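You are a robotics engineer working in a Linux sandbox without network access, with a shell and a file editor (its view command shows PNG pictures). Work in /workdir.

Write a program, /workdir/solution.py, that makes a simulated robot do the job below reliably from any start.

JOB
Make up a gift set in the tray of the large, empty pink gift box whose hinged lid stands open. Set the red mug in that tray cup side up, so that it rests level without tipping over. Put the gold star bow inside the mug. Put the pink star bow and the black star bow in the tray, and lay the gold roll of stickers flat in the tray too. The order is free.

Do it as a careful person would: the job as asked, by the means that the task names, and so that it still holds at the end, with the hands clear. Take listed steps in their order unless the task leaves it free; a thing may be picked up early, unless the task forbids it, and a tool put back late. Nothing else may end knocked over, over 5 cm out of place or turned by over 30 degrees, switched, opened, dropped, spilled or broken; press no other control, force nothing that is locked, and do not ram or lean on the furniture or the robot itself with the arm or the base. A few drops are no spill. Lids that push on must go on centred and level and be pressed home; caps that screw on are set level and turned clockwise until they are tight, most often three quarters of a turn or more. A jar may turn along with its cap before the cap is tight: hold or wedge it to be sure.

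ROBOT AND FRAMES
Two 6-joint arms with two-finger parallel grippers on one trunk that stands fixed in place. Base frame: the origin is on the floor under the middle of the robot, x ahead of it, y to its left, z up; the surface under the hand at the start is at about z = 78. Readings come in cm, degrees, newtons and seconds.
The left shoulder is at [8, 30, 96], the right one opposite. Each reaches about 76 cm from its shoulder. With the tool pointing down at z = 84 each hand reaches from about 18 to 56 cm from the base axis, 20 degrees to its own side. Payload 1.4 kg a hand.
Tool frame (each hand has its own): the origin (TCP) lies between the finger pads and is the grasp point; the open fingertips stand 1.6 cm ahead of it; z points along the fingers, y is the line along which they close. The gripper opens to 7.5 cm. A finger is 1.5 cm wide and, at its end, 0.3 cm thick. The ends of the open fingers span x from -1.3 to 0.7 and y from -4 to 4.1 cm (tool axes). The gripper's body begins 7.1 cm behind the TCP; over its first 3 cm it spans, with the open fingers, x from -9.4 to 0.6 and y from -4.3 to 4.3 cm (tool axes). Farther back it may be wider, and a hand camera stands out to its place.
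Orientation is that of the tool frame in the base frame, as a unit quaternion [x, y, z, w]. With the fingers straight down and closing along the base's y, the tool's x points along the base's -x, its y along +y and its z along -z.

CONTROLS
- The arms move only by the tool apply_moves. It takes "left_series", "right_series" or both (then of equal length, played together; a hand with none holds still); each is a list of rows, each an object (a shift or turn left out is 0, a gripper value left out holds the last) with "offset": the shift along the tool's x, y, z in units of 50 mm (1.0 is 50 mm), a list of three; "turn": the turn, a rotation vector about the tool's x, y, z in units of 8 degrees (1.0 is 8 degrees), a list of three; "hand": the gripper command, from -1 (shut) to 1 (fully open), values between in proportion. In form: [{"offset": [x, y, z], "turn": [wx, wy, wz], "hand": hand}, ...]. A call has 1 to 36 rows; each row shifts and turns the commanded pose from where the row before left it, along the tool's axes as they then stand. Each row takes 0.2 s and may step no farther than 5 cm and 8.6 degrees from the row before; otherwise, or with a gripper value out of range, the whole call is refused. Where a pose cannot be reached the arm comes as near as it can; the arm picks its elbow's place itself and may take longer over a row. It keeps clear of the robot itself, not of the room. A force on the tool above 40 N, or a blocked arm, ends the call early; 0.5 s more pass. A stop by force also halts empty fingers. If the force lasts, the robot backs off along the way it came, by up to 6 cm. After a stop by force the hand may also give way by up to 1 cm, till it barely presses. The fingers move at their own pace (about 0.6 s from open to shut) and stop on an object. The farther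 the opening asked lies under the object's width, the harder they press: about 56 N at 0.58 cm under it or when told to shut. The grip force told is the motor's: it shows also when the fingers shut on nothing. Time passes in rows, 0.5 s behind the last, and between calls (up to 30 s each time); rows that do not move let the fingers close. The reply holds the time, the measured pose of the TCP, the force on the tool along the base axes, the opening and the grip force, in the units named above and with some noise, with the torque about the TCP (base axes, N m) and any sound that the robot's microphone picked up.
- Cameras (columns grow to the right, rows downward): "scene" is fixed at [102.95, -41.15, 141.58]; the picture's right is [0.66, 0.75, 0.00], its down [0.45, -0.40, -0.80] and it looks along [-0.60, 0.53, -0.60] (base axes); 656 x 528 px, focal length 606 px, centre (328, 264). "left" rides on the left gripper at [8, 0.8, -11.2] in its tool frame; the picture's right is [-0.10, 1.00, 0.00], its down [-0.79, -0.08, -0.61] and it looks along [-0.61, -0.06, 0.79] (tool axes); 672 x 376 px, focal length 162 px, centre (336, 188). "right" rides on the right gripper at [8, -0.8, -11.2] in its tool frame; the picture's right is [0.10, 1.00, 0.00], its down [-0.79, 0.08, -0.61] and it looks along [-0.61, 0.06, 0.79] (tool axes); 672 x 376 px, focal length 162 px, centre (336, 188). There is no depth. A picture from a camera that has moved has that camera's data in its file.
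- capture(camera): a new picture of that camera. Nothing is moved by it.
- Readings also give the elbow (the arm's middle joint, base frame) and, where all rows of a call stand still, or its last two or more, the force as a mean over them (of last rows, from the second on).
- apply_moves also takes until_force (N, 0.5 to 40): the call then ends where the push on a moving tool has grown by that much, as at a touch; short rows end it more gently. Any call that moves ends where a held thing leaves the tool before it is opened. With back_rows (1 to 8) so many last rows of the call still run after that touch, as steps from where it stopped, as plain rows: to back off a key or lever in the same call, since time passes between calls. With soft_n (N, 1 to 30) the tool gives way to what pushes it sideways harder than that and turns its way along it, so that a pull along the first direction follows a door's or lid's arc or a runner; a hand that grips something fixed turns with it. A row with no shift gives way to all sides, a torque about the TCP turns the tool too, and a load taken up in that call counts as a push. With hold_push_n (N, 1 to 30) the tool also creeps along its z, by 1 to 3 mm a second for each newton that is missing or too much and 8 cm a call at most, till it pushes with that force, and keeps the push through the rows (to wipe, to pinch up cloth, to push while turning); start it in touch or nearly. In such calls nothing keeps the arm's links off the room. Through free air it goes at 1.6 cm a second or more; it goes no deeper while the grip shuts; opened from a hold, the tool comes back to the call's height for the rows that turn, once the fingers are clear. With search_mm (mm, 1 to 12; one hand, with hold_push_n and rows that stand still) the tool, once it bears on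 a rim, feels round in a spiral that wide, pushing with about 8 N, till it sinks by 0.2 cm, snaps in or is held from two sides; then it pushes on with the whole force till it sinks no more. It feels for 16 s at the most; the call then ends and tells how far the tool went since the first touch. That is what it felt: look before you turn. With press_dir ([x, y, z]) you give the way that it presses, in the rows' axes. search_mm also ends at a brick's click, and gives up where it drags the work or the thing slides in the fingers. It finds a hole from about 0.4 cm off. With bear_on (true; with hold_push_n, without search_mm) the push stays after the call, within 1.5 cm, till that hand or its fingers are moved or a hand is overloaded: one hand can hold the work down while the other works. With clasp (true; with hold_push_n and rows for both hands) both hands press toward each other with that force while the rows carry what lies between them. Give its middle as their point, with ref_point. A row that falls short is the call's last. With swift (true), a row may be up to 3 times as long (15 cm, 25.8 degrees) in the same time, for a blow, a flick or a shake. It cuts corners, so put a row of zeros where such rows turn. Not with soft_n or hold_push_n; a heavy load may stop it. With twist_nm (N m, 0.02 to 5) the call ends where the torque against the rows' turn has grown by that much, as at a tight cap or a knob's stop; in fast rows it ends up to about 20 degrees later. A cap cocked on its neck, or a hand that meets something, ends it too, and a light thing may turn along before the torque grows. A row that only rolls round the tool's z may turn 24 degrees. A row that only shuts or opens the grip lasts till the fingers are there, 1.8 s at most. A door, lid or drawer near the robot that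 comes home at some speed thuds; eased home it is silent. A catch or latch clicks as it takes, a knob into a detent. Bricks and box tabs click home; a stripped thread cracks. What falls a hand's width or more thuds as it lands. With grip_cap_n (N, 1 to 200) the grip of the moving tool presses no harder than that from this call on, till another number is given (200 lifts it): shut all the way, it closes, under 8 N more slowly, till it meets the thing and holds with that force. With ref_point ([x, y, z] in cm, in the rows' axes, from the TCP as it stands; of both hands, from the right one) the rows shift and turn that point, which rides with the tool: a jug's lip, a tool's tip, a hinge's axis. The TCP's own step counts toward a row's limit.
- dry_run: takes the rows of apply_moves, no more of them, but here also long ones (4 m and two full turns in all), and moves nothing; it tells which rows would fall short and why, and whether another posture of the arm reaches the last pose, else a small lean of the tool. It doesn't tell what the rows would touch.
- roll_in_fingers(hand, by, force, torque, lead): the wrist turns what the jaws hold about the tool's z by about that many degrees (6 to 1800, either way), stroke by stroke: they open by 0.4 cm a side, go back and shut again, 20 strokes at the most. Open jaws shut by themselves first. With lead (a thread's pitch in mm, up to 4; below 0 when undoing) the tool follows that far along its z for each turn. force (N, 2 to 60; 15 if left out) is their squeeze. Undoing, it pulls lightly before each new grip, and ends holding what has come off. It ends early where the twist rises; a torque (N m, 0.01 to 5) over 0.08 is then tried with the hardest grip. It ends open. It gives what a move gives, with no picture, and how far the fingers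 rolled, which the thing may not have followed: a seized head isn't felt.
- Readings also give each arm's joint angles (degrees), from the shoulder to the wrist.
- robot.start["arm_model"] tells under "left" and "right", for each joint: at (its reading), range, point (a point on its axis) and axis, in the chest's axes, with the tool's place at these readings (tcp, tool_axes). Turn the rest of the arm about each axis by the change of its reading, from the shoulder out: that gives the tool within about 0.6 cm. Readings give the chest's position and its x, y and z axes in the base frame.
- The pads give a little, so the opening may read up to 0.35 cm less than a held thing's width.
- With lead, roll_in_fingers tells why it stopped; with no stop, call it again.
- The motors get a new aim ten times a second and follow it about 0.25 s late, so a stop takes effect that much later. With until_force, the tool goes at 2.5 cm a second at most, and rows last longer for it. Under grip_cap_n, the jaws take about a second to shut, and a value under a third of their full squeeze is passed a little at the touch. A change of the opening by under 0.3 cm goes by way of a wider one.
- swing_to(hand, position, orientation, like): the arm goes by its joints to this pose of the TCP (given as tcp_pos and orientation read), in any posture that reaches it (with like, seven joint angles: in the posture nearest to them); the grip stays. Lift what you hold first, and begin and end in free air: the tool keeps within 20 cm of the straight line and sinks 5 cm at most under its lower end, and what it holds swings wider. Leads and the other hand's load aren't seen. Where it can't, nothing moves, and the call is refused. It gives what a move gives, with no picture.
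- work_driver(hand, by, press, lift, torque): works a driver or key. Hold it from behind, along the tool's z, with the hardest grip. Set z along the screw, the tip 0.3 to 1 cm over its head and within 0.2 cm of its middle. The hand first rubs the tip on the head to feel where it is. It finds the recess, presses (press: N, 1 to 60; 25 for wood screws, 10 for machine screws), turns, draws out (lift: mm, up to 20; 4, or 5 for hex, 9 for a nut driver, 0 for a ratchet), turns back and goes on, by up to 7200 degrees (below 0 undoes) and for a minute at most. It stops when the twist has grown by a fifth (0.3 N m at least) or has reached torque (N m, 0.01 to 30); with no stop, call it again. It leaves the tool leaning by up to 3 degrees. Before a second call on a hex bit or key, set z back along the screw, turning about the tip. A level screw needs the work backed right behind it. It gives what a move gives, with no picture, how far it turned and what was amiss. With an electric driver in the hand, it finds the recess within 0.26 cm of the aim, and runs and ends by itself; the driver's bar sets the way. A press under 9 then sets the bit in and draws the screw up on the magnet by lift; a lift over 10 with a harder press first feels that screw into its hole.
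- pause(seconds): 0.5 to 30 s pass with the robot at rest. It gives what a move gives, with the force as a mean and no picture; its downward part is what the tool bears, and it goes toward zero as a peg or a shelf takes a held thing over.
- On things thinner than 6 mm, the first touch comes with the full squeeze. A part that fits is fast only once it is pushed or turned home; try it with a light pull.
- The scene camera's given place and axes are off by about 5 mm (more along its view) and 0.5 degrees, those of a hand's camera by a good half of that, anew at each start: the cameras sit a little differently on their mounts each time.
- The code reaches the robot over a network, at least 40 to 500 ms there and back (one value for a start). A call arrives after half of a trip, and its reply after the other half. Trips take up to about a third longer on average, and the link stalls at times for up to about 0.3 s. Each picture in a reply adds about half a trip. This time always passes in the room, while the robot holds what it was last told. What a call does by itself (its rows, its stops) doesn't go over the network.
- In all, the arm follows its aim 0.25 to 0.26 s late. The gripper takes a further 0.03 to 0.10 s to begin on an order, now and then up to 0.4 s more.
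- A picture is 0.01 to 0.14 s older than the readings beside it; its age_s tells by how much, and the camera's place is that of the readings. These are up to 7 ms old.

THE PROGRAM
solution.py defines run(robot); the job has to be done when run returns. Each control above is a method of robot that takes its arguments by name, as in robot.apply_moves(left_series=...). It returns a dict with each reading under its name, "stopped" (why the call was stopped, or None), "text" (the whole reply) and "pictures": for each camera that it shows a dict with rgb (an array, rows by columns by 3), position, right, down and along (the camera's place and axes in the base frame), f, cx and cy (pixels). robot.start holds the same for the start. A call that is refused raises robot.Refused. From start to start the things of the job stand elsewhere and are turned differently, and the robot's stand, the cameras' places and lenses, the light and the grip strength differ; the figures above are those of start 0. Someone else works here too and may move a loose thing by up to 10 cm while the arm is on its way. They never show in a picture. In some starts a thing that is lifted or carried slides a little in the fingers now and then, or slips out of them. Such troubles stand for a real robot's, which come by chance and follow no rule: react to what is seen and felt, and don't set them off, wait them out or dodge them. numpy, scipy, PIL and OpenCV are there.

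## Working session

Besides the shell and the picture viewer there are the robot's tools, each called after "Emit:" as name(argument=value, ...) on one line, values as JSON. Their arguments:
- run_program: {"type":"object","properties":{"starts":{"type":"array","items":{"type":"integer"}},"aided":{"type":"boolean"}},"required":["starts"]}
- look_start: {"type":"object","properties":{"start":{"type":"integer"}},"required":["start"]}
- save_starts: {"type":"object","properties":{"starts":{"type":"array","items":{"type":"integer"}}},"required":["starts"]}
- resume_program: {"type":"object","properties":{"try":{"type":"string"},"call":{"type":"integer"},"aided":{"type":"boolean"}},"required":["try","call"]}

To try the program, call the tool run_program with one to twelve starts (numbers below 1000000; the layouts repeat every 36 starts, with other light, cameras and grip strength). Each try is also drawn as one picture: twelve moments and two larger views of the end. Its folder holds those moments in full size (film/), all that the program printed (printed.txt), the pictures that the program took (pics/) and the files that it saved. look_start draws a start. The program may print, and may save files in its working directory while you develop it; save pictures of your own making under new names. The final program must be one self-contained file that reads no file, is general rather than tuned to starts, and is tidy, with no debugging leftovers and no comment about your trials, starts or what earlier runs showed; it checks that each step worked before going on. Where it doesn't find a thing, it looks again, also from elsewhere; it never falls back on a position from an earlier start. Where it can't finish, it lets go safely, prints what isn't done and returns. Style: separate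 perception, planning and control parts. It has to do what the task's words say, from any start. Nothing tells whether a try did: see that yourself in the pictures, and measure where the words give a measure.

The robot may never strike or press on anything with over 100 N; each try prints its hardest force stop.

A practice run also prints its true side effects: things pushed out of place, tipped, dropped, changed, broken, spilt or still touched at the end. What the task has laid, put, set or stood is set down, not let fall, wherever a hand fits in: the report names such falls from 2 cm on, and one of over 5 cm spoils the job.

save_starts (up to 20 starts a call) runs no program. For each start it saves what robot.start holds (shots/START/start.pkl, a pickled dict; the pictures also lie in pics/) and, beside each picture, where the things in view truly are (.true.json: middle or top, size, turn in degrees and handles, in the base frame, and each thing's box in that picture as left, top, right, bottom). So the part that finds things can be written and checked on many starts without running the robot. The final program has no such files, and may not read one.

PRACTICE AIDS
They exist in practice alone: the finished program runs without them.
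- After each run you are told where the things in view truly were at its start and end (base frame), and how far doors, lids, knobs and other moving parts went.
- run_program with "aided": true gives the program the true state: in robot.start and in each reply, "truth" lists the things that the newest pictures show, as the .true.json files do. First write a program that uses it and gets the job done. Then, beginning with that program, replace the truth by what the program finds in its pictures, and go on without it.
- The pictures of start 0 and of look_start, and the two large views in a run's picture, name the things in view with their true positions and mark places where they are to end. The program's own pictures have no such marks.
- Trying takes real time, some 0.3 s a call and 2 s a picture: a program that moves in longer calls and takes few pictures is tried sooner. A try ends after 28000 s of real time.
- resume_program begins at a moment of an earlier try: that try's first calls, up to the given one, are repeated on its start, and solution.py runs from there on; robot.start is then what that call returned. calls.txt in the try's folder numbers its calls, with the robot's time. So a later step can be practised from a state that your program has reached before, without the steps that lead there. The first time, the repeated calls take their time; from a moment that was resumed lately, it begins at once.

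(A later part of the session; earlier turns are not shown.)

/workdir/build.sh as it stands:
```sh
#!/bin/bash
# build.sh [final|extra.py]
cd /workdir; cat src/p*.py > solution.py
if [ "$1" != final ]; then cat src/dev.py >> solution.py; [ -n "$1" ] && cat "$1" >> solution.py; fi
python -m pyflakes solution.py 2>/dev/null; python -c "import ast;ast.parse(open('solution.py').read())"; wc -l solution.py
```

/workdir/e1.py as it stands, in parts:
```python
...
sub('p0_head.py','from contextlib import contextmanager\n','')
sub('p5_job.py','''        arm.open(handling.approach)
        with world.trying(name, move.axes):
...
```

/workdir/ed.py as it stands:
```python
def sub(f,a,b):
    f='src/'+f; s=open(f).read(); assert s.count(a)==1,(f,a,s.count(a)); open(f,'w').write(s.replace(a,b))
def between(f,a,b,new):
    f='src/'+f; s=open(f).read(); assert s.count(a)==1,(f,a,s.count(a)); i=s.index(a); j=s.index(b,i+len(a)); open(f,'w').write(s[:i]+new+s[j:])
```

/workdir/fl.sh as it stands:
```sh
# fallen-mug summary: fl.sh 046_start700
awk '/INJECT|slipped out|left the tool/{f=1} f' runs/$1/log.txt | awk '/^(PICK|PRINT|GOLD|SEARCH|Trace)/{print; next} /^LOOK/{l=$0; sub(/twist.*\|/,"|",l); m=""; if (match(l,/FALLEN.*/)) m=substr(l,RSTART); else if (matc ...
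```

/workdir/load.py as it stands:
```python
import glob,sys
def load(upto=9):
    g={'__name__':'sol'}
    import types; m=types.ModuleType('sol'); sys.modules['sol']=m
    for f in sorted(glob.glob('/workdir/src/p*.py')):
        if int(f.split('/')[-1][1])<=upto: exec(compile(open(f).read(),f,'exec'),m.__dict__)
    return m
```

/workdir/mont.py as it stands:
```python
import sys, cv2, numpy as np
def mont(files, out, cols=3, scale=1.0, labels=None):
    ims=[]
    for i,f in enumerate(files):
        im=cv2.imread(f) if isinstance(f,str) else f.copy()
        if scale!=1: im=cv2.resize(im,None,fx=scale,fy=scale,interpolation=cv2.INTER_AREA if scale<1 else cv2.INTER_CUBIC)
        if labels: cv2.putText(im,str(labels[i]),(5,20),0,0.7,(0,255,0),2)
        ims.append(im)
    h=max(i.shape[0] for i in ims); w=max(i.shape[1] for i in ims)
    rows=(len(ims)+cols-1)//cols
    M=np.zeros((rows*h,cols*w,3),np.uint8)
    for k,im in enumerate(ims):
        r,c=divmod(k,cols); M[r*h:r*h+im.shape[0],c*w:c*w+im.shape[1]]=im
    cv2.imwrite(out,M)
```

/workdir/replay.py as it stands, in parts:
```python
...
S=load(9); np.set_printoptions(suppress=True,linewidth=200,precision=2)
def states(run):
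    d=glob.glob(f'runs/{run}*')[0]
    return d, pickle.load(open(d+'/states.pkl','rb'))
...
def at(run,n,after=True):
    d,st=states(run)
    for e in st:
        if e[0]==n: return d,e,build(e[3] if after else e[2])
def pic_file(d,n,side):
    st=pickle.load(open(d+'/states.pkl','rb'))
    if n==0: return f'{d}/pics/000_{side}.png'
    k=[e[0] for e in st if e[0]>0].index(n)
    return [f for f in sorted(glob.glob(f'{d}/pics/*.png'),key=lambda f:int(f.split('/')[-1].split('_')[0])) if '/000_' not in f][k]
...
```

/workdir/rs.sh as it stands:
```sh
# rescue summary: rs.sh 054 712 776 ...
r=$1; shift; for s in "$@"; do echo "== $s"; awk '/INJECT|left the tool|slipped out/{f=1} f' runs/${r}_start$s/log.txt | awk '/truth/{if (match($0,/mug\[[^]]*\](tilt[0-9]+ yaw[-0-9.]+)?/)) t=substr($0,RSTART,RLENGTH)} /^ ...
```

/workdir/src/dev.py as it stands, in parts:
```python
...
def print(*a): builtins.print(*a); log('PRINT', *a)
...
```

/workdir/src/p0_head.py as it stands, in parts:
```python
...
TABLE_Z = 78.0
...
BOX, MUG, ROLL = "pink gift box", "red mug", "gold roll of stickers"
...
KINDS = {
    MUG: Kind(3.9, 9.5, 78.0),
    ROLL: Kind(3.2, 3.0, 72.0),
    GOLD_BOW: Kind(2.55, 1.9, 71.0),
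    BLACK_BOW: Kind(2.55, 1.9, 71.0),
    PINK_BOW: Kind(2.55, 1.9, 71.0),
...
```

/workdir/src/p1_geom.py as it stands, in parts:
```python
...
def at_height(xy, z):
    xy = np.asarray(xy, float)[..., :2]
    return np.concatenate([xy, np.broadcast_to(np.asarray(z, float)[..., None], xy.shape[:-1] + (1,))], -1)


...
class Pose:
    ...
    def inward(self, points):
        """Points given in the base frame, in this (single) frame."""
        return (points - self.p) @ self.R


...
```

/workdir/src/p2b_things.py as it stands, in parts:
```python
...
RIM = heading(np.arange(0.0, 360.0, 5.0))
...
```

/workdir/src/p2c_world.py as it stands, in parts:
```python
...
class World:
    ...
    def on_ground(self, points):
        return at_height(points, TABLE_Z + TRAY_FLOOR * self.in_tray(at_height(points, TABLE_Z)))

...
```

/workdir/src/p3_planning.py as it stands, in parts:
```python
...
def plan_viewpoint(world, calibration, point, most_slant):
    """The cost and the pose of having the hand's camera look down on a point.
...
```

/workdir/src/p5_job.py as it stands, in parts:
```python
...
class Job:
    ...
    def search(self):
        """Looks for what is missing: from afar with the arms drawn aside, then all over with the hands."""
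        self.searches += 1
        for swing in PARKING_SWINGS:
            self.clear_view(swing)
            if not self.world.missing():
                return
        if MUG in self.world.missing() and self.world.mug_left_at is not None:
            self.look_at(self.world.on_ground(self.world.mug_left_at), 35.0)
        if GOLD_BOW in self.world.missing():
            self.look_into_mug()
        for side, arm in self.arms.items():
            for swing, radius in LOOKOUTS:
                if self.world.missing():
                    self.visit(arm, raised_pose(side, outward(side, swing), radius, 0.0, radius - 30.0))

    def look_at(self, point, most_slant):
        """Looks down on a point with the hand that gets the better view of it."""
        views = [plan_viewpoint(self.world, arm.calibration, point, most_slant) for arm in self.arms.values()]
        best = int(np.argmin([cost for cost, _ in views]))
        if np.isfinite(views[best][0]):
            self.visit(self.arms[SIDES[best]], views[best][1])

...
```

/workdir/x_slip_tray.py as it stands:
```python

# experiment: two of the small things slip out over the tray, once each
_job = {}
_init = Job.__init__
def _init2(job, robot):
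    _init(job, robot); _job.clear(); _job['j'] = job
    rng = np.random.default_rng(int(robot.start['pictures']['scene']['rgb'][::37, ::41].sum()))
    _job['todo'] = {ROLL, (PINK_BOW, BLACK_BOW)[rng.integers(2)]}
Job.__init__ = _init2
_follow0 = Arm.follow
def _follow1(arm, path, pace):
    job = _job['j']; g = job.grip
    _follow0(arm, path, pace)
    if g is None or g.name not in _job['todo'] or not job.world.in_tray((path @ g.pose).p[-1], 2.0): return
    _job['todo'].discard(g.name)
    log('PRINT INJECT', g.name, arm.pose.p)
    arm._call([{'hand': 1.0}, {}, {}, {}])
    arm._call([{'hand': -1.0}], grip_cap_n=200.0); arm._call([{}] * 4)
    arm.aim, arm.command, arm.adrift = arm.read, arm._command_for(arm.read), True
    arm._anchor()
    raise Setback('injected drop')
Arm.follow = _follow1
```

Emit:
run_program(starts=[907,923,932], aided=true)

```text
start 907: the program ran to its end; ended at 825 s after 501 calls; force stops 0; side effects: mug tipped; picture: runs/056_start907/film.png
truly, at the start (base frame, cm): mug middle [61.1, 20.3, 82.7], turned -104.0 degrees; pink large magnetic gift box tray top [72.0, -9.0, 78.2], turned -92.0 degrees; star bow middle [49.9, 38.1, 78.9], turned -76.0 degrees; star bow middle [44.2, 27.1, 78.9], turned 60.0 degrees; star bow middle [33.2, 15.2, 78.9], turned 108.0 degrees; seal sticker roll middle [51.6, -17.6, 79.5], turned 124.0 degrees; cord offcut middle [41.9, -27.0, 78.2]; black rag middle [42.4, -3.0, 78.2]; ribbon spool middle [63.0, 59.0, 79.4], turned -164.0 degrees; large magnetic gift box middle [72.0, -9.0, 81.5], turned -92.0 degrees; gold magnetic gift box ribbon tab middle [80.8, 25.0, 79.3], turned to 0.0 degrees (shut -150.0, open 150.0)
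truly, at the end (base frame, cm): mug middle [68.9, -11.4, 82.5], turned -142.0 degrees; pink large magnetic gift box tray top [72.0, -9.0, 78.2], turned -92.0 degrees; star bow middle [74.6, -15.7, 79.2], turned -56.0 degrees; star bow middle [61.8, -19.8, 79.2], turned 67.0 degrees; seal sticker roll middle [69.2, -19.2, 79.8], turned 100.0 degrees; cord offcut middle [41.9, -27.0, 78.2]; ribbon spool middle [63.0, 59.0, 79.4], turned -164.0 degrees; sliding gift box middle [61.0, 75.0, 80.2], turned -180.0 degrees
truly, parts that move: gold magnetic gift box ribbon tab turns from -150 (shut) to 150 (open) degrees: 0 at the start, 0 to 0 on the way, 0 at the end; gold magnetic gift box lid turns from 0 (shut) to 125 (open) degrees: -0 at the start, -0 to -0 on the way, -0 at the end; pink magnetic gift box ribbon tab turns from -150 (shut) to 150 (open) degrees: 0 at the start, 0 to 0 on the way, 0 at the end; pink sliding gift box drawer slides from 0 (shut) to 100 (open) mm: -0 at the start, -0 to -0 on the way, -0 at the end; pink sliding gift box ribbon tab turns from -150 (shut) to 150 (open) degrees: -0 at the start, -0 to -0 on the way, -0 at the end; pink large magnetic gift box lid turns from 0 (shut) to 125 (open) degrees: 125 at the start, 125 to 125 on the way, 125 at the end; pink large magnetic gift box ribbon tab turns from -150 (shut) to 150 (open) degrees: -124.6 at the start, -125.1 to -124.6 on the way, -125.1 at the end; pink magnetic gift box lid turns from 0 (shut) to 125 (open) degrees: -0 at the start, -0 to -0 on the way, -0 at the end
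Setback: the black star bow is not where it was
Setback: injected drop
Setback: the right arm was stopped: stopped in row 16 (right hand): the held thing left the tool; the commanded pose is now the measured one
Not done: red mug

start 923: the program ran to its end; ended at 402 s after 240 calls; force stops 0; side effects: none; picture: runs/056_start923/film.png
truly, at the start (base frame, cm): mug middle [63.2, 19.7, 82.7], turned -159.0 degrees; pink large magnetic gift box tray top [67.0, -9.0, 78.2], turned -92.0 degrees; star bow middle [38.1, 42.5, 78.9], turned 169.0 degrees; star bow middle [35.5, 14.8, 78.9], turned -116.0 degrees; star bow middle [38.9, 33.9, 78.9], turned 23.0 degrees; seal sticker roll middle [26.9, -21.3, 79.5], turned 98.0 degrees; cord offcut middle [36.9, -27.0, 78.2]; black rag middle [37.4, -3.0, 78.2]; ribbon spool middle [58.0, 59.0, 79.4], turned -164.0 degrees; large magnetic gift box middle [67.0, -9.0, 81.5], turned -92.0 degrees; gold magnetic gift box ribbon tab middle [75.8, 25.0, 79.3], turned to 0.0 degrees (shut -150.0, open 150.0); gold magnetic gift box lid middle [80.8, 25.0, 82.9], turned to -0.0 degrees (shut 0.0, open 125.0); magnetic gift box middle [82.0, 25.0, 80.5], turned -90.0 degrees; pink sliding gift box ribbon tab middle [78.4, 49.0, 80.3], turned to -0.0 degrees (shut -150.0, open 150.0)
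truly, at the end (base frame, cm): mug middle [62.4, 0.0, 83.0], turned -89.0 degrees; pink large magnetic gift box tray top [67.0, -9.0, 78.2], turned -92.0 degrees; star bow middle [62.8, 1.2, 79.9], turned -155.0 degrees; star bow middle [62.4, -11.0, 79.2], turned 178.0 degrees; star bow middle [60.3, -18.3, 79.2], turned -81.0 degrees; seal sticker roll middle [70.2, -12.3, 79.8], turned 49.0 degrees; ribbon spool middle [58.0, 59.0, 79.4], turned -164.0 degrees; cord offcut middle [36.9, -27.0, 78.2]
truly, parts that move: gold magnetic gift box ribbon tab turns from -150 (shut) to 150 (open) degrees: 0 at the start, 0 to 0 on the way, 0 at the end; gold magnetic gift box lid turns from 0 (shut) to 125 (open) degrees: -0 at the start, -0 to -0 on the way, -0 at the end; pink sliding gift box ribbon tab turns from -150 (shut) to 150 (open) degrees: -0 at the start, -0 to -0 on the way, -0 at the end; pink magnetic gift box ribbon tab turns from -150 (shut) to 150 (open) degrees: 0 at the start, 0 to 0 on the way, 0 at the end; pink sliding gift box drawer slides from 0 (shut) to 100 (open) mm: -0 at the start, -0 to -0 on the way, -0 at the end; pink large magnetic gift box lid turns from 0 (shut) to 125 (open) degrees: 125 at the start, 125 to 125 on the way, 125 at the end; pink large magnetic gift box ribbon tab turns from -150 (shut) to 150 (open) degrees: -124.6 at the start, -124.6 to -124.6 on the way, -124.6 at the end; pink magnetic gift box lid turns from 0 (shut) to 125 (open) degrees: -0 at the start, -0 to -0 on the way, -0 at the end
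Setback: injected drop
The gift set is made up.

start 932: the program ran to its end; ended at 318 s after 219 calls; force stops 0; side effects: none; picture: runs/056_start932/film.png
truly, at the start (base frame, cm): mug middle [57.1, 31.2, 82.7], turned 179.0 degrees; pink large magnetic gift box tray top [67.0, -4.0, 78.2], turned -92.0 degrees; star bow middle [44.2, 31.6, 78.9], turned 54.0 degrees; star bow middle [34.2, 32.5, 78.9], turned 16.0 degrees; star bow middle [22.7, 17.0, 78.9], turned -23.0 degrees; seal sticker roll middle [48.9, -16.2, 79.5], turned 96.0 degrees; cord offcut middle [36.9, -22.0, 78.2]; black rag middle [37.4, 2.0, 78.2]; sliding gift box middle [56.0, 80.0, 80.2], turned -180.0 degrees; large magnetic gift box middle [67.0, -4.0, 81.5], turned -92.0 degrees
truly, at the end (base frame, cm): mug middle [62.8, -4.0, 83.0], turned 147.0 degrees; pink large magnetic gift box tray top [67.0, -4.0, 78.2], turned -92.0 degrees; star bow middle [63.6, -4.9, 79.9], turned 37.0 degrees; star bow middle [62.8, 5.5, 79.2], turned 27.0 degrees; star bow middle [60.9, -15.6, 79.2], turned -28.0 degrees; seal sticker roll middle [71.8, -12.9, 79.8], turned 111.0 degrees; ribbon spool middle [58.0, 64.0, 79.4], turned -164.0 degrees; sliding gift box middle [56.0, 80.0, 80.2], turned -180.0 degrees; cord offcut middle [36.9, -22.0, 78.2]
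truly, parts that move: gold magnetic gift box ribbon tab turns from -150 (shut) to 150 (open) degrees: 0 at the start, 0 to 0 on the way, 0 at the end; gold magnetic gift box lid turns from 0 (shut) to 125 (open) degrees: -0 at the start, -0 to -0 on the way, -0 at the end; pink sliding gift box drawer slides from 0 (shut) to 100 (open) mm: -0 at the start, -0 to -0 on the way, -0 at the end; pink sliding gift box ribbon tab turns from -150 (shut) to 150 (open) degrees: -0 at the start, -0 to -0 on the way, -0 at the end; pink large magnetic gift box lid turns from 0 (shut) to 125 (open) degrees: 125 at the start, 125 to 125 on the way, 125 at the end; pink large magnetic gift box ribbon tab turns from -150 (shut) to 150 (open) degrees: -124.6 at the start, -124.6 to -124.6 on the way, -124.6 at the end
Setback: injected drop
The gift set is made up.
```

```bash
cd /workdir && N=12 ./rs.sh 056 907 923 932; awk '/INJECT/{f=1} f' runs/056_start907/log.txt | grep -vE "settled|lowered" | sed -E 's/twist.*\|/|/; s/lag .* F/F/; s/ +/ /g; s/gold r.*black \[[^]]*\]//' | awk '/truth/{if (match($0,/mug\[[^]]*\](tilt[0-9]+ yaw[-0-9.]+)?/)) print "   ", substr($0,RSTART,RLENGTH); next} {print}' | cut -c1-150 | head -60
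```

```text
== 907
PRINT INJECT [64.41 6.47 96.28]
SEARCH ['red mug'] {'pink star bow', 'black star bow'} mug[70.1 -9.9 82.1]tilt72 yaw-139.0
PICK rescue right rim 0 twist 20.0 draw [-22.99 -8.71 10.5 ] cost 15.1 tool [-61 20 45] mug[70.1 -9.9 82.1]tilt72 yaw-139.0
PRINT Setback: the right arm was stopped: stopped in row 16 (right hand): the held thing left the tool; the commanded pose is now the measured one
SEARCH ['red mug'] {'pink star bow', 'black star bow'} mug[70.1 -10.7 82.5]tilt74 yaw-142.0
SEARCH ['red mug'] {'black star bow'} mug[70.1 -10.7 82.5]tilt74 yaw-142.0
SEARCH ['pink star bow', 'red mug'] {'pink star bow', 'black star bow'} mug[70.1 -10.7 82.5]tilt74 yaw-142.0
PRINT Not done: red mug
== 923
PRINT INJECT [62.93 6.25 94.61]
SEARCH ['red mug'] set() mug[62.8 -6.9 82.3]tilt66 yaw-164.0
PICK rescue right rim 1 twist 30.0 draw [-0 -0 0] cost 0.3 tool [-65 11 70] mug[62.8 -6.9 82.3]tilt66 yaw-164.0
INSPECT [] set() mug[60.6 1.8 83 ]
GOLD True 4.2
PRINT The gift set is made up.
== 932
PRINT INJECT [57.05 -4.66 96.29]
PICK red mug right [21 50 -0] rim -1 -> tray [63.76 -3.6 78.3 ] cost 1.4 mug[63.5 -7.7 83 ]
INSPECT [] set() mug[64.2 -4 83 ]
GOLD True 4.3
PRINT The gift set is made up.
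PRINT INJECT [64.41 6.47 96.28]
 [184] t243.9 l rows 4 at [64.53 6.38 98. ] [ 83. 71. -114.] F [-0. -1. -1.] w 2.99 g 0.0 ('heard', 'thud')
 [185] t244.9 l rows 1 at [64.54 6.37 98.01] [ 83. 71. -113.] F [ 1. -0. -1.] w 0.03 g 42.2 
 [186] t246.3 l rows 4 at [64.54 6.37 98.02] [ 83. 71. -114.] F [-0. -0. -1.] w 0.03 g 42.2 
PRINT Setback: injected drop
RECOVER ['red mug'] set()
 [188] t248.0 l rows 1 at [64.52 6.31 97.98] [ 83. 71. -113.] F [-0. 0. 0.] w 2.01 g 0.0 
LOOK [189] scene None |  h3
    mug[70.1 -9.9 82.1]tilt72 yaw-139.0
SEARCH ['red mug'] {'pink star bow', 'black star bow'}
 [190] t254.3 l rows 25 at [31.54 55.12 97.09] [45. 20. -0.] F [-3. -3. -2.] w 2.01 g 0.1 
LOOK [192] scene None |  h3
    mug[70.1 -9.9 82.1]tilt72 yaw-139.0
 [193] t257.6 l rows 6 at [12.17 65.48 97.03] [80. 20. -0.] F [1. 2. 0.] w 2.01 g 0.1 
 [195] t260.2 r rows 6 at [ 12.7 -65.54 96.92] [-80. 20. -0.] F [0. 3. 0.] w 5.99 g 0.0 
LOOK [197] scene None |  h3
    mug[70.1 -9.9 82.1]tilt72 yaw-139.0
 [198] t263.5 r rows 6 at [ 31.53 -55.65 97.11] [-45. 20. -0.] F [0. 0. 0.] w 5.99 g 0.1 
 [200] t272.2 l rows 36 at [51.16 40.91 95.24] [-47. 8. 24.] F [-8. -1. -3.] w 2.01 g 0.0 
 [201] t277.6 l rows 24 at [60.32 -2.32 92.25] [-131. -0. 40.] F [-8. 5. -0.] w 2.01 g 0.1 
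LOOK [203] left True |  h3 FALLEN [ 70.1 -10.7 83.1] -64 [-60. -55. -50.]
    mug[70.1 -9.9 82.1]tilt72 yaw-139.0
 [204] t285.8 l rows 30 at [31.54 55.33 96.75] [44. 20. 0.] F [-1. -3. -2.] w 2.01 g 0.1 
 [206] t294.0 r rows 33 at [65.25 -1.55 96.4 ] [126. 0. -45.] F [-14. -6. -3.] w 5.99 g 0.0 
LOOK [208] right True |  h3 FALLEN [ 70. -10.5 83.4] -61 [-60. -55. -50.]
    mug[70.1 -9.9 82.1]tilt72 yaw-139.0
PICK rescue right hold [-1.84 -1.84 5. ] rim 0 twist 20.0 draw [-22.99 -8.71 10.5 ] cost 15.1 tool [-61. 20. 45.]
 [209] t296.7 r rows 1 at [65.09 -1.94 96.22] [126. -0. -44.] F [-2. -2. -0.] w 7.49 g 0.1 
 [210] t303.5 r rows 30 at [ 64.65 -11.58 90.49] [-60. 20. 44.] F [11. 4. 0.] w 7.49 g 0.1 
LOOK [212] right True |  h3 FALLEN [ 70.2 -10.9 83.2] -65 [-60. -55. -50.]
    mug[70.1 -9.9 82.1]tilt72 yaw-139.0
 [213] t305.8 r rows 2 at [ 65.26 -11.89 88.97] [-65. 20. 46.] F [-0. -0. 2.] w 7.49 g 0.0 
LOOK [214] right True |  h4 FALLEN [ 70.3 -10.8 83.2] -65 [-60. -55. -50. -45.]
    mug[70.1 -9.9 82.1]tilt72 yaw-139.0
 [215] t307.1 r rows 1 at [ 64.91 -11.43 87.99] [-65. 20. 45.] F [3. 1. 2.] w 7.49 g 0.1 
 [216] t307.9 r rows 1 at [ 64.99 -11.47 87.86] [-65. 20. 45.] F [-6. -2. 0.] w 7.49 g 0.1 
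 [217] t308.6 r rows 1 at [ 65.22 -11.46 87.92] [-65. 20. 45.] F [-6. -1. 1.] w 7.49 g 0.1 
 [218] t309.4 r rows 1 at [ 65.48 -11.31 87.12] [-65. 20. 45.] F [-10. -4. 1.] w 7.49 g 0.0 
 [219] t310.2 r rows 1 at [ 66.27 -11.42 86.38] [-66. 20. 46.] F [-3. 0. 3.] w 7.49 g 0.0 
 [220] t311.2 r rows 1 at [ 67.41 -11.2 86.25] [-66. 20. 47.] F [-7. -1. 2.] w 7.49 g 0.1 
 [221] t312.0 r rows 1 at [ 67.45 -11.32 85.58] [-66. 20. 47.] F [-10. -2. 2.] w 7.48 g 0.1 
 [222] t312.8 r rows 1 at [ 67.96 -11.21 85.36] [-67. 20. 49.] F [-10. -2. 3.] w 7.48 g 0.1 
 [223] t313.5 r rows 1 at [ 68.36 -11.17 84.87] [-67. 20. 49.] F [-13. -3. 3.] w 7.49 g 0.3 
 [224] t314.3 r rows 1 at [ 68.4 -11.26 84.91] [-67. 21. 49.] F [-6. -0. 2.] w 7.43 g 26.6 
 [225] t315.1 r rows 1 at [ 68.4 -11.26 84.91] [-67. 21. 49.] F [-6. -2. 2.] w 7.43 g 27.1 
 [226] t318.8 r rows 36 at [ 68.35 -11.21 94.86] [-65. 20. 44.] F [-11. -4. -1.] w 3.85 g 0.1 stopped in row 16 (right hand): the held thing left the 
PRINT Setback: the right arm was stopped: stopped in row 16 (right hand): the held thing left the tool; the commanded pose is now the measured one
RECOVER ['red mug'] {'pink star bow', 'black star bow'}
 [227] t319.8 r rows 1 at [ 68.37 -11.2 94.9 ] [-65. 20. 44.] F [-2. -0. -0.] w 5.89 g 0.0 
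LOOK [228] scene None |  h4
    mug[ 70.1 -10.7 82.5]tilt74 yaw-142.0
SEARCH ['red mug'] {'pink star bow', 'black star bow'}
 [230] t326.9 r rows 24 at [ 31.72 -55.47 96.63] [-45. 20. 0.] F [ 4. -3. 1.] w 5.89 g 0.2 
LOOK [232] scene None |  h4
    mug[ 70.1 -10.7 82.5]tilt74 yaw-142.0
 [233] t330.3 l rows 6 at [12.26 65.16 96.85] [79. 20. 1.] F [-1. -7. -3.] w 2.01 g 0.0 
 [235] t332.9 r rows 6 at [ 12.04 -65.51 96.94] [-80. 20. -0.] F [-1. 4. -3.] w 5.89 g 0.1 
LOOK [237] scene None |  h4
    mug[ 70.1 -10.7 82.5]tilt74 yaw-142.0
 [238] t336.3 l rows 6 at [31.46 55.45 96.66] [45. 20. -0.] F [ 0. 1. -0.] w 2.01 g 0.0 
```

```bash
cd /workdir && python3 t_lean.py 056_start907 | grep -v scene | head -30; grep -E "^LOOK \[2[3-9]" runs/056_start907/log.txt | cut -c1-24 | head -12 | tr '\n' ';'
```

```text
(0.0, 60.0, 70.0, 80.0, 90.0, 105.0) time 0.29464285714285715 0.37
056_start907 203 left 72 [0.22 0.69 0.72 0.59 0.36 0.46] 0.33
056_start907 208 right 72 [-0.16  0.71  0.76  0.71  0.63  0.62] 0.32
056_start907 212 right 72 [-0.07  0.8   0.85  0.74  0.43  0.64] 0.36
056_start907 214 right 72 [-0.11  0.79  0.86  0.73  0.37  0.55] 0.37
056_start907 243 right 74 [0.08 0.53 0.57 0.61 0.62 0.61] 0.28
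056_start907 277 right 74 [0.18 0.59 0.4  0.44 0.26 0.26] 0.27
056_start907 297 right 74 [0.06 0.53 0.56 0.59 0.65 0.6 ] 0.29
056_start907 331 right 74 [0.22 0.6  0.37 0.41 0.24 0.27] 0.28
056_start907 351 right 74 [0.24 0.52 0.55 0.64 0.65 0.62] 0.27
056_start907 385 right 74 [0.15 0.59 0.36 0.39 0.22 0.26] 0.28
056_start907 405 right 74 [0.26 0.52 0.53 0.64 0.65 0.62] 0.27
056_start907 439 right 74 [0.21 0.59 0.36 0.39 0.26 0.27] 0.29
056_start907 459 right 74 [0.26 0.52 0.52 0.64 0.64 0.62] 0.3
056_start907 493 right 74 [0.21 0.57 0.38 0.41 0.24 0.11] 0.28
standing 0
flat 0
LOOK [232] scene None | ;LOOK [237] scene None | ;LOOK [243] right True tw;LOOK [248] left False tw;LOOK [251] left True twi;LOOK [254] left True twi;LOOK [257] left True twi;LOOK [260] left True twi;LOOK [263] left True twi;LOOK [268] right False t;LOOK [271] right True tw;LOOK [274] right True tw;
```

```bash
cd /workdir && python3 - <<'E'
from replay import *
from mont import mont
F=[];L=[]
for run,lst in (('056_start907',[(203,'left'),(214,'right'),(243,'right'),(297,'right')]),):
    d,_=states(run)
    for n,s in lst: F.append(pic_file(d,n,s)); L.append(f'{run[-3:]} {n}')
mont(F,'v/tilt.png',2,0.8,L)
E
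grep -B2 "LOOK \[243" runs/056_start907/log.txt | cut -c1-100
```

```text
  [240] t345.0 r rows 36 at [ 53.67 -42.37  95.11] [ 46.   8. -30.] lag [-11.83 -45.9    3.11] [-37.
  [241] t350.8 r rows 25 at [65.7   3.31 92.63] [130.   0. -50.] lag [ 0.2  -0.22  0.63] [-0.2 -0.4 
LOOK [243] right True twist [ 0.3 -0.8 -3.9] shift [-0.33 -1.01 -0.31] | gold r[ 69.4 -20. ] pink s[
```

View /workdir/v/tilt.png

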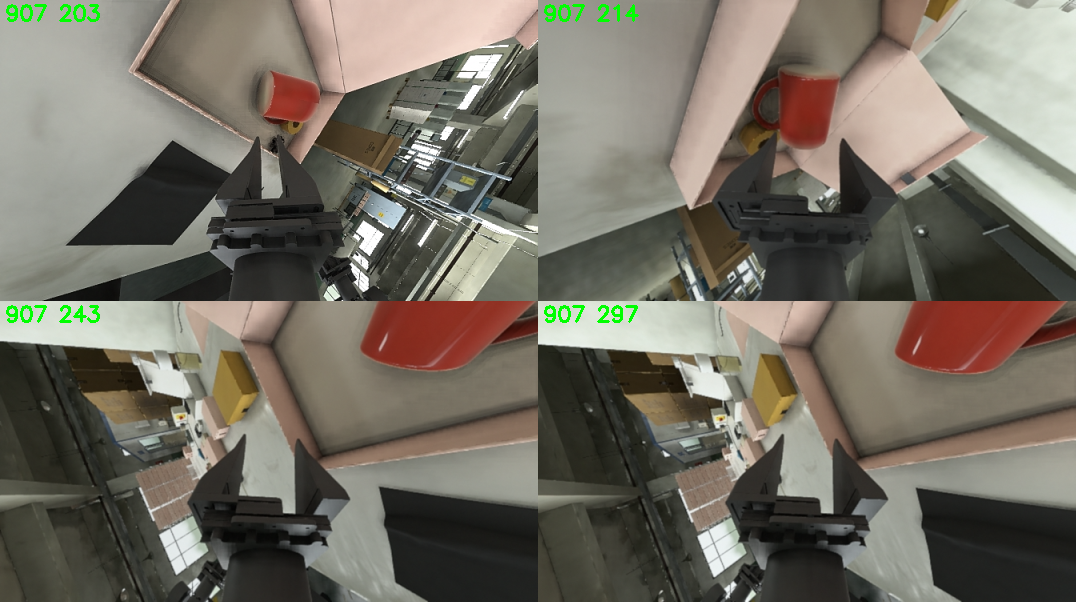

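```bash
cd /workdir && PYTHONPATH=. python3 - <<'E'
from ed import sub
sub('p5_job.py','''            self.look_at(self.world.on_ground(self.world.mug_left_at), 35.0)''','''            self.look_at(at_height(self.world.mug_left_at, TABLE_Z + KINDS[MUG].height), 35.0)''')
E
python3 - <<'E'
from replay import *
d,e,(W,A,g)=at('056_start907',237)
for p in ([68.4,-11.2],[74,0],[78,-15],[62,5],[55,20],[66,25]):
    pt=np.r_[p,87.5]
    for a in A.values():
        c,pose=S.plan_viewpoint(W,a.calibration,pt,35.0)
        eye=pose@a.calibration.mount
        q=eye.inward(np.r_[p,82]+7*S.RIM[::6]); u=q[:,:2]/q[:,2:]
        print(p,a.side,round(c,1),eye.p.round(),((np.abs(u[:,0])<2.05)&(u[:,1]>-1.16)).mean().round(2),end=' | ')
    print()
E
./build.sh x_slip_tray.py
```

```text
[68.4, -11.2] left 11.3 [ 55.  -2. 113.] 1.0 | [68.4, -11.2] right 5.0 [ 65. -12. 104.] 0.58 | 
[74, 0] left 11.1 [ 59.   6. 113.] 1.0 | [74, 0] right 11.4 [ 58.  -7. 116.] 1.0 | 
[78, -15] left inf [ 58.  -2. 103.] 1.0 | [78, -15] right 10.8 [ 62. -18. 113.] 1.0 | 
[62, 5] left 3.8 [ 60.   6. 105.] 0.67 | [62, 5] right 5.3 [ 57.   2. 108.] 0.67 | 
[55, 20] left 2.5 [ 55.  20. 107.] 0.75 | [55, 20] right 7.3 [ 49.  14. 110.] 0.5 | 
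[66, 25] left 3.6 [ 64.  25. 105.] 0.75 | [66, 25] right inf [ 48.   9. 103.] 1.0 | 
2619 solution.py
```

Emit:
run_program(starts=[942,945,950,956,960,964], aided=true)

```text
start 942: the program ran to its end; ended at 408 s after 289 calls; force stops 0; side effects: bow was dropped, not set down; star bow was let fall 12 cm into its place; picture: runs/057_start942/film.png
truly, at the start (base frame, cm): mug middle [57.4, 20.8, 82.7], turned 98.0 degrees; pink large magnetic gift box tray top [67.0, -14.0, 78.2], turned -92.0 degrees; star bow middle [37.9, 36.8, 78.9], turned 97.0 degrees; star bow middle [47.1, 4.7, 78.9], turned 83.0 degrees; star bow middle [22.6, 24.6, 79.0], turned -58.0 degrees; seal sticker roll middle [26.3, -24.4, 79.5], turned -122.0 degrees; cord offcut middle [36.9, -32.0, 78.2]; black rag middle [37.4, -8.0, 78.2]; ribbon spool middle [58.0, 54.0, 79.4], turned -164.0 degrees; large magnetic gift box middle [67.0, -14.0, 81.5], turned -92.0 degrees; gold magnetic gift box ribbon tab middle [75.8, 20.0, 79.3], turned to 0.0 degrees (shut -150.0, open 150.0); pink sliding gift box ribbon tab middle [78.4, 44.0, 80.3], turned to -0.0 degrees (shut -150.0, open 150.0); gold magnetic gift box lid middle [80.8, 20.0, 82.9], turned to -0.0 degrees (shut 0.0, open 125.0); sliding gift box middle [56.0, 70.0, 80.2], turned -180.0 degrees; magnetic gift box middle [82.0, 20.0, 80.5], turned -90.0 degrees
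truly, at the end (base frame, cm): mug middle [62.7, -6.0, 83.0], turned 8.0 degrees; pink large magnetic gift box tray top [67.0, -14.0, 78.2], turned -92.0 degrees; star bow middle [72.2, -23.8, 79.2], turned 49.0 degrees; star bow middle [61.3, -15.6, 79.2], turned -164.0 degrees; seal sticker roll middle [64.1, -24.0, 79.8], turned -8.0 degrees; cord offcut middle [36.9, -32.0, 78.2]; ribbon spool middle [58.0, 54.0, 79.4], turned -164.0 degrees
truly, parts that move: gold magnetic gift box ribbon tab turns from -150 (shut) to 150 (open) degrees: 0 at the start, 0 to 0 on the way, 0 at the end; pink sliding gift box ribbon tab turns from -150 (shut) to 150 (open) degrees: -0 at the start, -0 to -0 on the way, -0 at the end; gold magnetic gift box lid turns from 0 (shut) to 125 (open) degrees: -0 at the start, -0 to -0 on the way, -0 at the end; pink magnetic gift box ribbon tab turns from -150 (shut) to 150 (open) degrees: 0 at the start, 0 to 0 on the way, 0 at the end; pink sliding gift box drawer slides from 0 (shut) to 100 (open) mm: -0 at the start, -0 to -0 on the way, -0 at the end; pink large magnetic gift box lid turns from 0 (shut) to 125 (open) degrees: 125 at the start, 125 to 125 on the way, 125 at the end; pink magnetic gift box lid turns from 0 (shut) to 125 (open) degrees: -0 at the start, -0 to -0 on the way, -0 at the end; pink large magnetic gift box ribbon tab turns from -150 (shut) to 150 (open) degrees: -124.6 at the start, -124.6 to -124.6 on the way, -124.6 at the end
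Setback: injected drop
Setback: injected drop
The gift set is made up.

start 945: the program ran to its end; ended at 523 s after 360 calls; force stops 0; side effects: bow was dropped, not set down; trim seals was dropped, not set down; star bow was let fall 11 cm into its place; seal sticker roll was let fall 11 cm into its place; picture: runs/057_start945/film.png
truly, at the start (base frame, cm): mug middle [68.2, 11.4, 82.7], turned -12.0 degrees; star bow middle [48.2, 26.7, 78.9], turned -3.0 degrees; star bow middle [47.2, 1.4, 78.9], turned 101.0 degrees; star bow middle [35.8, 20.6, 78.9], turned 178.0 degrees; seal sticker roll middle [49.4, -32.3, 79.5], turned -128.0 degrees; cord offcut middle [46.9, -42.0, 78.2]; black rag middle [47.4, -18.0, 78.2]; ribbon spool middle [68.0, 44.0, 79.4], turned -164.0 degrees; large magnetic gift box middle [77.0, -24.0, 81.5], turned -92.0 degrees; sliding gift box middle [66.0, 60.0, 80.2], turned -180.0 degrees
truly, at the end (base frame, cm): mug middle [74.3, -13.7, 83.0], turned -16.0 degrees; star bow middle [70.7, -21.1, 79.2], turned 76.0 degrees; star bow middle [74.0, -27.5, 79.2], turned 115.0 degrees; seal sticker roll middle [70.3, -35.1, 79.8], turned -169.0 degrees; cord offcut middle [46.9, -42.0, 78.2]; sliding gift box middle [66.0, 60.0, 80.2], turned -180.0 degrees; ribbon spool middle [68.0, 44.0, 79.4], turned -164.0 degrees
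truly, parts that move: gold magnetic gift box ribbon tab turns from -150 (shut) to 150 (open) degrees: 0 at the start, 0 to 0 on the way, 0 at the end; pink magnetic gift box ribbon tab turns from -150 (shut) to 150 (open) degrees: 0 at the start, 0 to 0 on the way, 0 at the end; gold magnetic gift box lid turns from 0 (shut) to 125 (open) degrees: -0 at the start, -0 to -0 on the way, -0 at the end; pink sliding gift box drawer slides from 0 (shut) to 100 (open) mm: -0 at the start, -0 to -0 on the way, -0 at the end; pink sliding gift box ribbon tab turns from -150 (shut) to 150 (open) degrees: -0 at the start, -0 to -0 on the way, -0 at the end; pink large magnetic gift box lid turns from 0 (shut) to 125 (open) degrees: 125 at the start, 125 to 125 on the way, 125 at the end; pink magnetic gift box lid turns from 0 (shut) to 125 (open) degrees: -0 at the start, -0 to -0 on the way, -0 at the end; pink large magnetic gift box ribbon tab turns from -150 (shut) to 150 (open) degrees: -124.6 at the start, -124.6 to -124.6 on the way, -124.6 at the end
Setback: injected drop
Setback: injected drop
Not done: gold roll of stickers, pink star bow

start 950: the program ran to its end; ended at 373 s after 234 calls; force stops 0; side effects: trim seals was dropped, not set down; seal sticker roll was let fall 10 cm into its place; picture: runs/057_start950/film.png
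truly, at the start (base frame, cm): mug middle [72.9, 5.5, 82.7], turned 170.0 degrees; pink large magnetic gift box tray top [72.0, -19.0, 78.2], turned -92.0 degrees; star bow middle [49.3, 24.2, 78.9], turned 54.0 degrees; star bow middle [43.1, 13.6, 78.9], turned 102.0 degrees; star bow middle [33.8, 22.5, 78.9], turned -106.0 degrees; seal sticker roll middle [53.4, -40.2, 79.5], turned 17.0 degrees; cord offcut middle [41.9, -37.0, 78.2]; black rag middle [42.4, -13.0, 78.2]; ribbon spool middle [63.0, 49.0, 79.4], turned -164.0 degrees; large magnetic gift box middle [72.0, -19.0, 81.5], turned -92.0 degrees; sliding gift box middle [61.0, 65.0, 80.2], turned -180.0 degrees
truly, at the end (base frame, cm): mug middle [72.1, -23.9, 83.0], turned 66.0 degrees; pink large magnetic gift box tray top [72.0, -19.0, 78.2], turned -92.0 degrees; star bow middle [64.4, -29.5, 79.2], turned 53.0 degrees; star bow middle [68.0, -18.4, 79.2], turned -177.0 degrees; seal sticker roll middle [68.3, -10.3, 79.8], turned 27.0 degrees; cord offcut middle [41.9, -37.0, 78.2]; sliding gift box middle [61.0, 65.0, 80.2], turned -180.0 degrees; ribbon spool middle [63.0, 49.0, 79.4], turned -164.0 degrees; smoothing block middle [61.0, 82.0, 79.1], turned -100.0 degrees
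truly, parts that move: gold magnetic gift box lid turns from 0 (shut) to 125 (open) degrees: -0 at the start, -0 to -0 on the way, -0 at the end; gold magnetic gift box ribbon tab turns from -150 (shut) to 150 (open) degrees: 0 at the start, 0 to 0 on the way, 0 at the end; pink sliding gift box ribbon tab turns from -150 (shut) to 150 (open) degrees: -0 at the start, -0 to -0 on the way, -0 at the end; pink sliding gift box drawer slides from 0 (shut) to 100 (open) mm: -0 at the start, -0 to -0 on the way, -0 at the end; pink large magnetic gift box lid turns from 0 (shut) to 125 (open) degrees: 125 at the start, 125 to 125 on the way, 125 at the end; pink large magnetic gift box ribbon tab turns from -150 (shut) to 150 (open) degrees: -124.6 at the start, -124.6 to -124.6 on the way, -124.6 at the end
Setback: injected drop
The gift set is made up.

start 956: the program ran to its end; ended at 275 s after 184 calls; force stops 0; side effects: trim seals was dropped, not set down; seal sticker roll was let fall 9 cm into its place; picture: runs/057_start956/film.png
truly, at the start (base frame, cm): mug middle [64.0, -16.0, 82.7], turned 118.0 degrees; pink large magnetic gift box tray top [72.0, -49.0, 78.2], turned -92.0 degrees; star bow middle [55.1, -0.2, 78.9], turned 69.0 degrees; star bow middle [49.7, -20.9, 78.9], turned -115.0 degrees; star bow middle [33.8, -24.0, 78.9], turned 75.0 degrees; seal sticker roll middle [39.0, -56.3, 79.5], turned -86.0 degrees; black rag middle [42.4, -43.0, 78.2]; sliding gift box middle [61.0, 35.0, 80.2], turned -180.0 degrees; ribbon spool middle [63.0, 19.0, 79.4], turned -164.0 degrees; smoothing block middle [61.0, 52.0, 79.1], turned -100.0 degrees; pink magnetic gift box ribbon tab middle [73.3, 33.0, 79.6],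 turned to 0.0 degrees (shut -150.0, open 150.0); large magnetic gift box middle [72.0, -49.0, 81.5], turned -92.0 degrees; cord offcut middle [41.9, -67.0, 78.2]; pink magnetic gift box lid middle [79.6, 33.0, 83.9], turned to -0.0 degrees (shut 0.0, open 125.0); magnetic gift box middle [81.0, 33.0, 81.0], turned -90.0 degrees; gold magnetic gift box ribbon tab middle [80.8, -15.0, 79.3], turned to 0.0 degrees (shut -150.0, open 150.0)
truly, at the end (base frame, cm): mug middle [66.2, -58.4, 83.0], turned 42.0 degrees; pink large magnetic gift box tray top [72.0, -49.0, 78.2], turned -92.0 degrees; star bow middle [64.7, -58.9, 79.9], turned -27.0 degrees; star bow middle [64.7, -38.0, 79.2], turned -135.0 degrees; star bow middle [71.2, -42.7, 79.2], turned 1.0 degrees; seal sticker roll middle [67.7, -49.8, 79.8], turned -53.0 degrees; cord offcut middle [41.9, -67.0, 78.2]; black rag middle [42.4, -43.0, 78.2]; smoothing block middle [61.0, 52.0, 79.1], turned -100.0 degrees; sliding gift box middle [61.0, 35.0, 80.2], turned -180.0 degrees; large magnetic gift box middle [72.0, -49.0, 81.5], turned -92.0 degrees
truly, parts that move: pink magnetic gift box ribbon tab turns from -150 (shut) to 150 (open) degrees: 0 at the start, 0 to 0 on the way, 0 at the end; pink magnetic gift box lid turns from 0 (shut) to 125 (open) degrees: -0 at the start, -0 to -0 on the way, -0 at the end; gold magnetic gift box ribbon tab turns from -150 (shut) to 150 (open) degrees: 0 at the start, 0 to 0 on the way, 0 at the end; pink sliding gift box ribbon tab turns from -150 (shut) to 150 (open) degrees: -0 at the start, -0 to -0 on the way, -0 at the end; gold magnetic gift box lid turns from 0 (shut) to 125 (open) degrees: -0 at the start, -0 to -0 on the way, -0 at the end; pink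 sliding gift box drawer slides from 0 (shut) to 100 (open) mm: -0 at the start, -0 to -0 on the way, -0 at the end; pink large magnetic gift box lid turns from 0 (shut) to 125 (open) degrees: 125 at the start, 125 to 125 on the way, 125 at the end; pink large magnetic gift box ribbon tab turns from -150 (shut) to 150 (open) degrees: -124.6 at the start, -124.6 to -124.6 on the way, -124.6 at the end
Setback: injected drop
The gift set is made up.

start 960: the program ran to its end; ended at 403 s after 238 calls; force stops 0; side effects: bow was dropped, not set down; trim seals was dropped, not set down; star bow was let fall 12 cm into its place; seal sticker roll was let fall 9 cm into its place; picture: runs/057_start960/film.png
truly, at the start (base frame, cm): mug middle [56.2, 31.0, 82.7], turned 99.0 degrees; pink large magnetic gift box tray top [72.0, -9.0, 78.2], turned -92.0 degrees; star bow middle [50.2, 43.7, 78.9], turned -98.0 degrees; star bow middle [42.3, 23.2, 78.9], turned -14.0 degrees; star bow middle [34.5, 16.1, 78.9], turned 15.0 degrees; seal sticker roll middle [54.1, -20.0, 79.5], turned 6.0 degrees; cord offcut middle [41.9, -27.0, 78.2]; black rag middle [42.4, -3.0, 78.2]; ribbon spool middle [63.0, 59.0, 79.4], turned -164.0 degrees; sliding gift box middle [61.0, 75.0, 80.2], turned -180.0 degrees; large magnetic gift box middle [72.0, -9.0, 81.5], turned -92.0 degrees
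truly, at the end (base frame, cm): mug middle [67.7, 2.4, 83.0], turned 21.0 degrees; pink large magnetic gift box tray top [72.0, -9.0, 78.2], turned -92.0 degrees; star bow middle [66.0, 1.7, 79.9], turned 159.0 degrees; star bow middle [69.4, -8.4, 79.2], turned -69.0 degrees; star bow middle [64.1, -13.7, 79.2], turned -46.0 degrees; seal sticker roll middle [69.3, -18.8, 79.8], turned -15.0 degrees; cord offcut middle [41.9, -27.0, 78.2]; ribbon spool middle [63.0, 59.0, 79.4], turned -164.0 degrees
truly, parts that move: pink sliding gift box ribbon tab turns from -150 (shut) to 150 (open) degrees: -0 at the start, -0 to -0 on the way, -0 at the end; gold magnetic gift box ribbon tab turns from -150 (shut) to 150 (open) degrees: 0 at the start, 0 to 0 on the way, 0 at the end; gold magnetic gift box lid turns from 0 (shut) to 125 (open) degrees: -0 at the start, -0 to -0 on the way, -0 at the end; pink magnetic gift box lid turns from 0 (shut) to 125 (open) degrees: -0 at the start, -0 to -0 on the way, -0 at the end; pink sliding gift box drawer slides from 0 (shut) to 100 (open) mm: -0 at the start, -0 to -0 on the way, -0 at the end; pink magnetic gift box ribbon tab turns from -150 (shut) to 150 (open) degrees: 0 at the start, 0 to 0 on the way, 0 at the end; pink large magnetic gift box lid turns from 0 (shut) to 125 (open) degrees: 125 at the start, 125 to 125 on the way, 125 at the end; pink large magnetic gift box ribbon tab turns from -150 (shut) to 150 (open) degrees: -124.6 at the start, -124.6 to -124.6 on the way, -124.6 at the end
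Setback: the gold star bow is not where it was
Setback: injected drop
Setback: injected drop
Setback: the pink star bow needs another grasp
The gift set is made up.

start 964: the program ran to its end; ended at 616 s after 377 calls; force stops 0; side effects: book large was pushed out of place; bow was dropped, not set down; trim seals was dropped, not set down; star bow was let fall 9 cm into its place; seal sticker roll was let fall 11 cm into its place; picture: runs/057_start964/film.png
truly, at the start (base frame, cm): mug middle [60.6, 35.5, 82.7], turned 3.0 degrees; pink large magnetic gift box tray top [72.0, 1.0, 78.2], turned -92.0 degrees; star bow middle [42.1, 48.9, 78.9], turned 89.0 degrees; star bow middle [41.8, 20.8, 78.9], turned 77.0 degrees; star bow middle [34.1, 37.4, 78.9], turned -122.0 degrees; seal sticker roll middle [48.0, -7.6, 79.5], turned 96.0 degrees; cord offcut middle [41.9, -17.0, 78.2]; black rag middle [42.4, 7.0, 78.2]; ribbon spool middle [63.0, 69.0, 79.4], turned -164.0 degrees; sliding gift box middle [61.0, 85.0, 80.2], turned -180.0 degrees
truly, at the end (base frame, cm): mug middle [60.5, -3.5, 83.2], turned -51.0 degrees; pink large magnetic gift box tray top [60.3, -0.3, 78.4], turned -107.0 degrees; star bow middle [59.6, -2.0, 80.1], turned 45.0 degrees; star bow middle [68.8, 5.3, 79.3], turned 62.0 degrees; star bow middle [58.5, 13.3, 79.5], turned -155.0 degrees; seal sticker roll middle [53.8, -8.9, 80.0], turned 12.0 degrees; ribbon spool middle [63.0, 69.0, 79.4], turned -164.0 degrees
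truly, parts that move: pink sliding gift box ribbon tab turns from -150 (shut) to 150 (open) degrees: -0 at the start, -0 to -0 on the way, -0 at the end; gold magnetic gift box lid turns from 0 (shut) to 125 (open) degrees: -0 at the start, -0 to -0 on the way, -0 at the end; pink sliding gift box drawer slides from 0 (shut) to 100 (open) mm: -0 at the start, -0 to -0 on the way, -0 at the end; gold magnetic gift box ribbon tab turns from -150 (shut) to 150 (open) degrees: 0 at the start, 0 to 0 on the way, 0 at the end; pink large magnetic gift box lid turns from 0 (shut) to 125 (open) degrees: 125 at the start, 125 to 125 on the way, 125 at the end; pink large magnetic gift box ribbon tab turns from -150 (shut) to 150 (open) degrees: -124.6 at the start, -134.6 to -123.9 on the way, -125.5 at the end
Setback: injected drop
Setback: the gold roll of stickers needs another grasp
Setback: injected drop
Setback: the left arm was stopped: stopped in row 2 (left hand): the arm was blocked (hand on something outside); the commanded pose is now the measured one
Setback: the pink star bow slipped out
Setback: the fingers did not get the black star bow
Setback: the black star bow is not where it was
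The gift set is made up.
```

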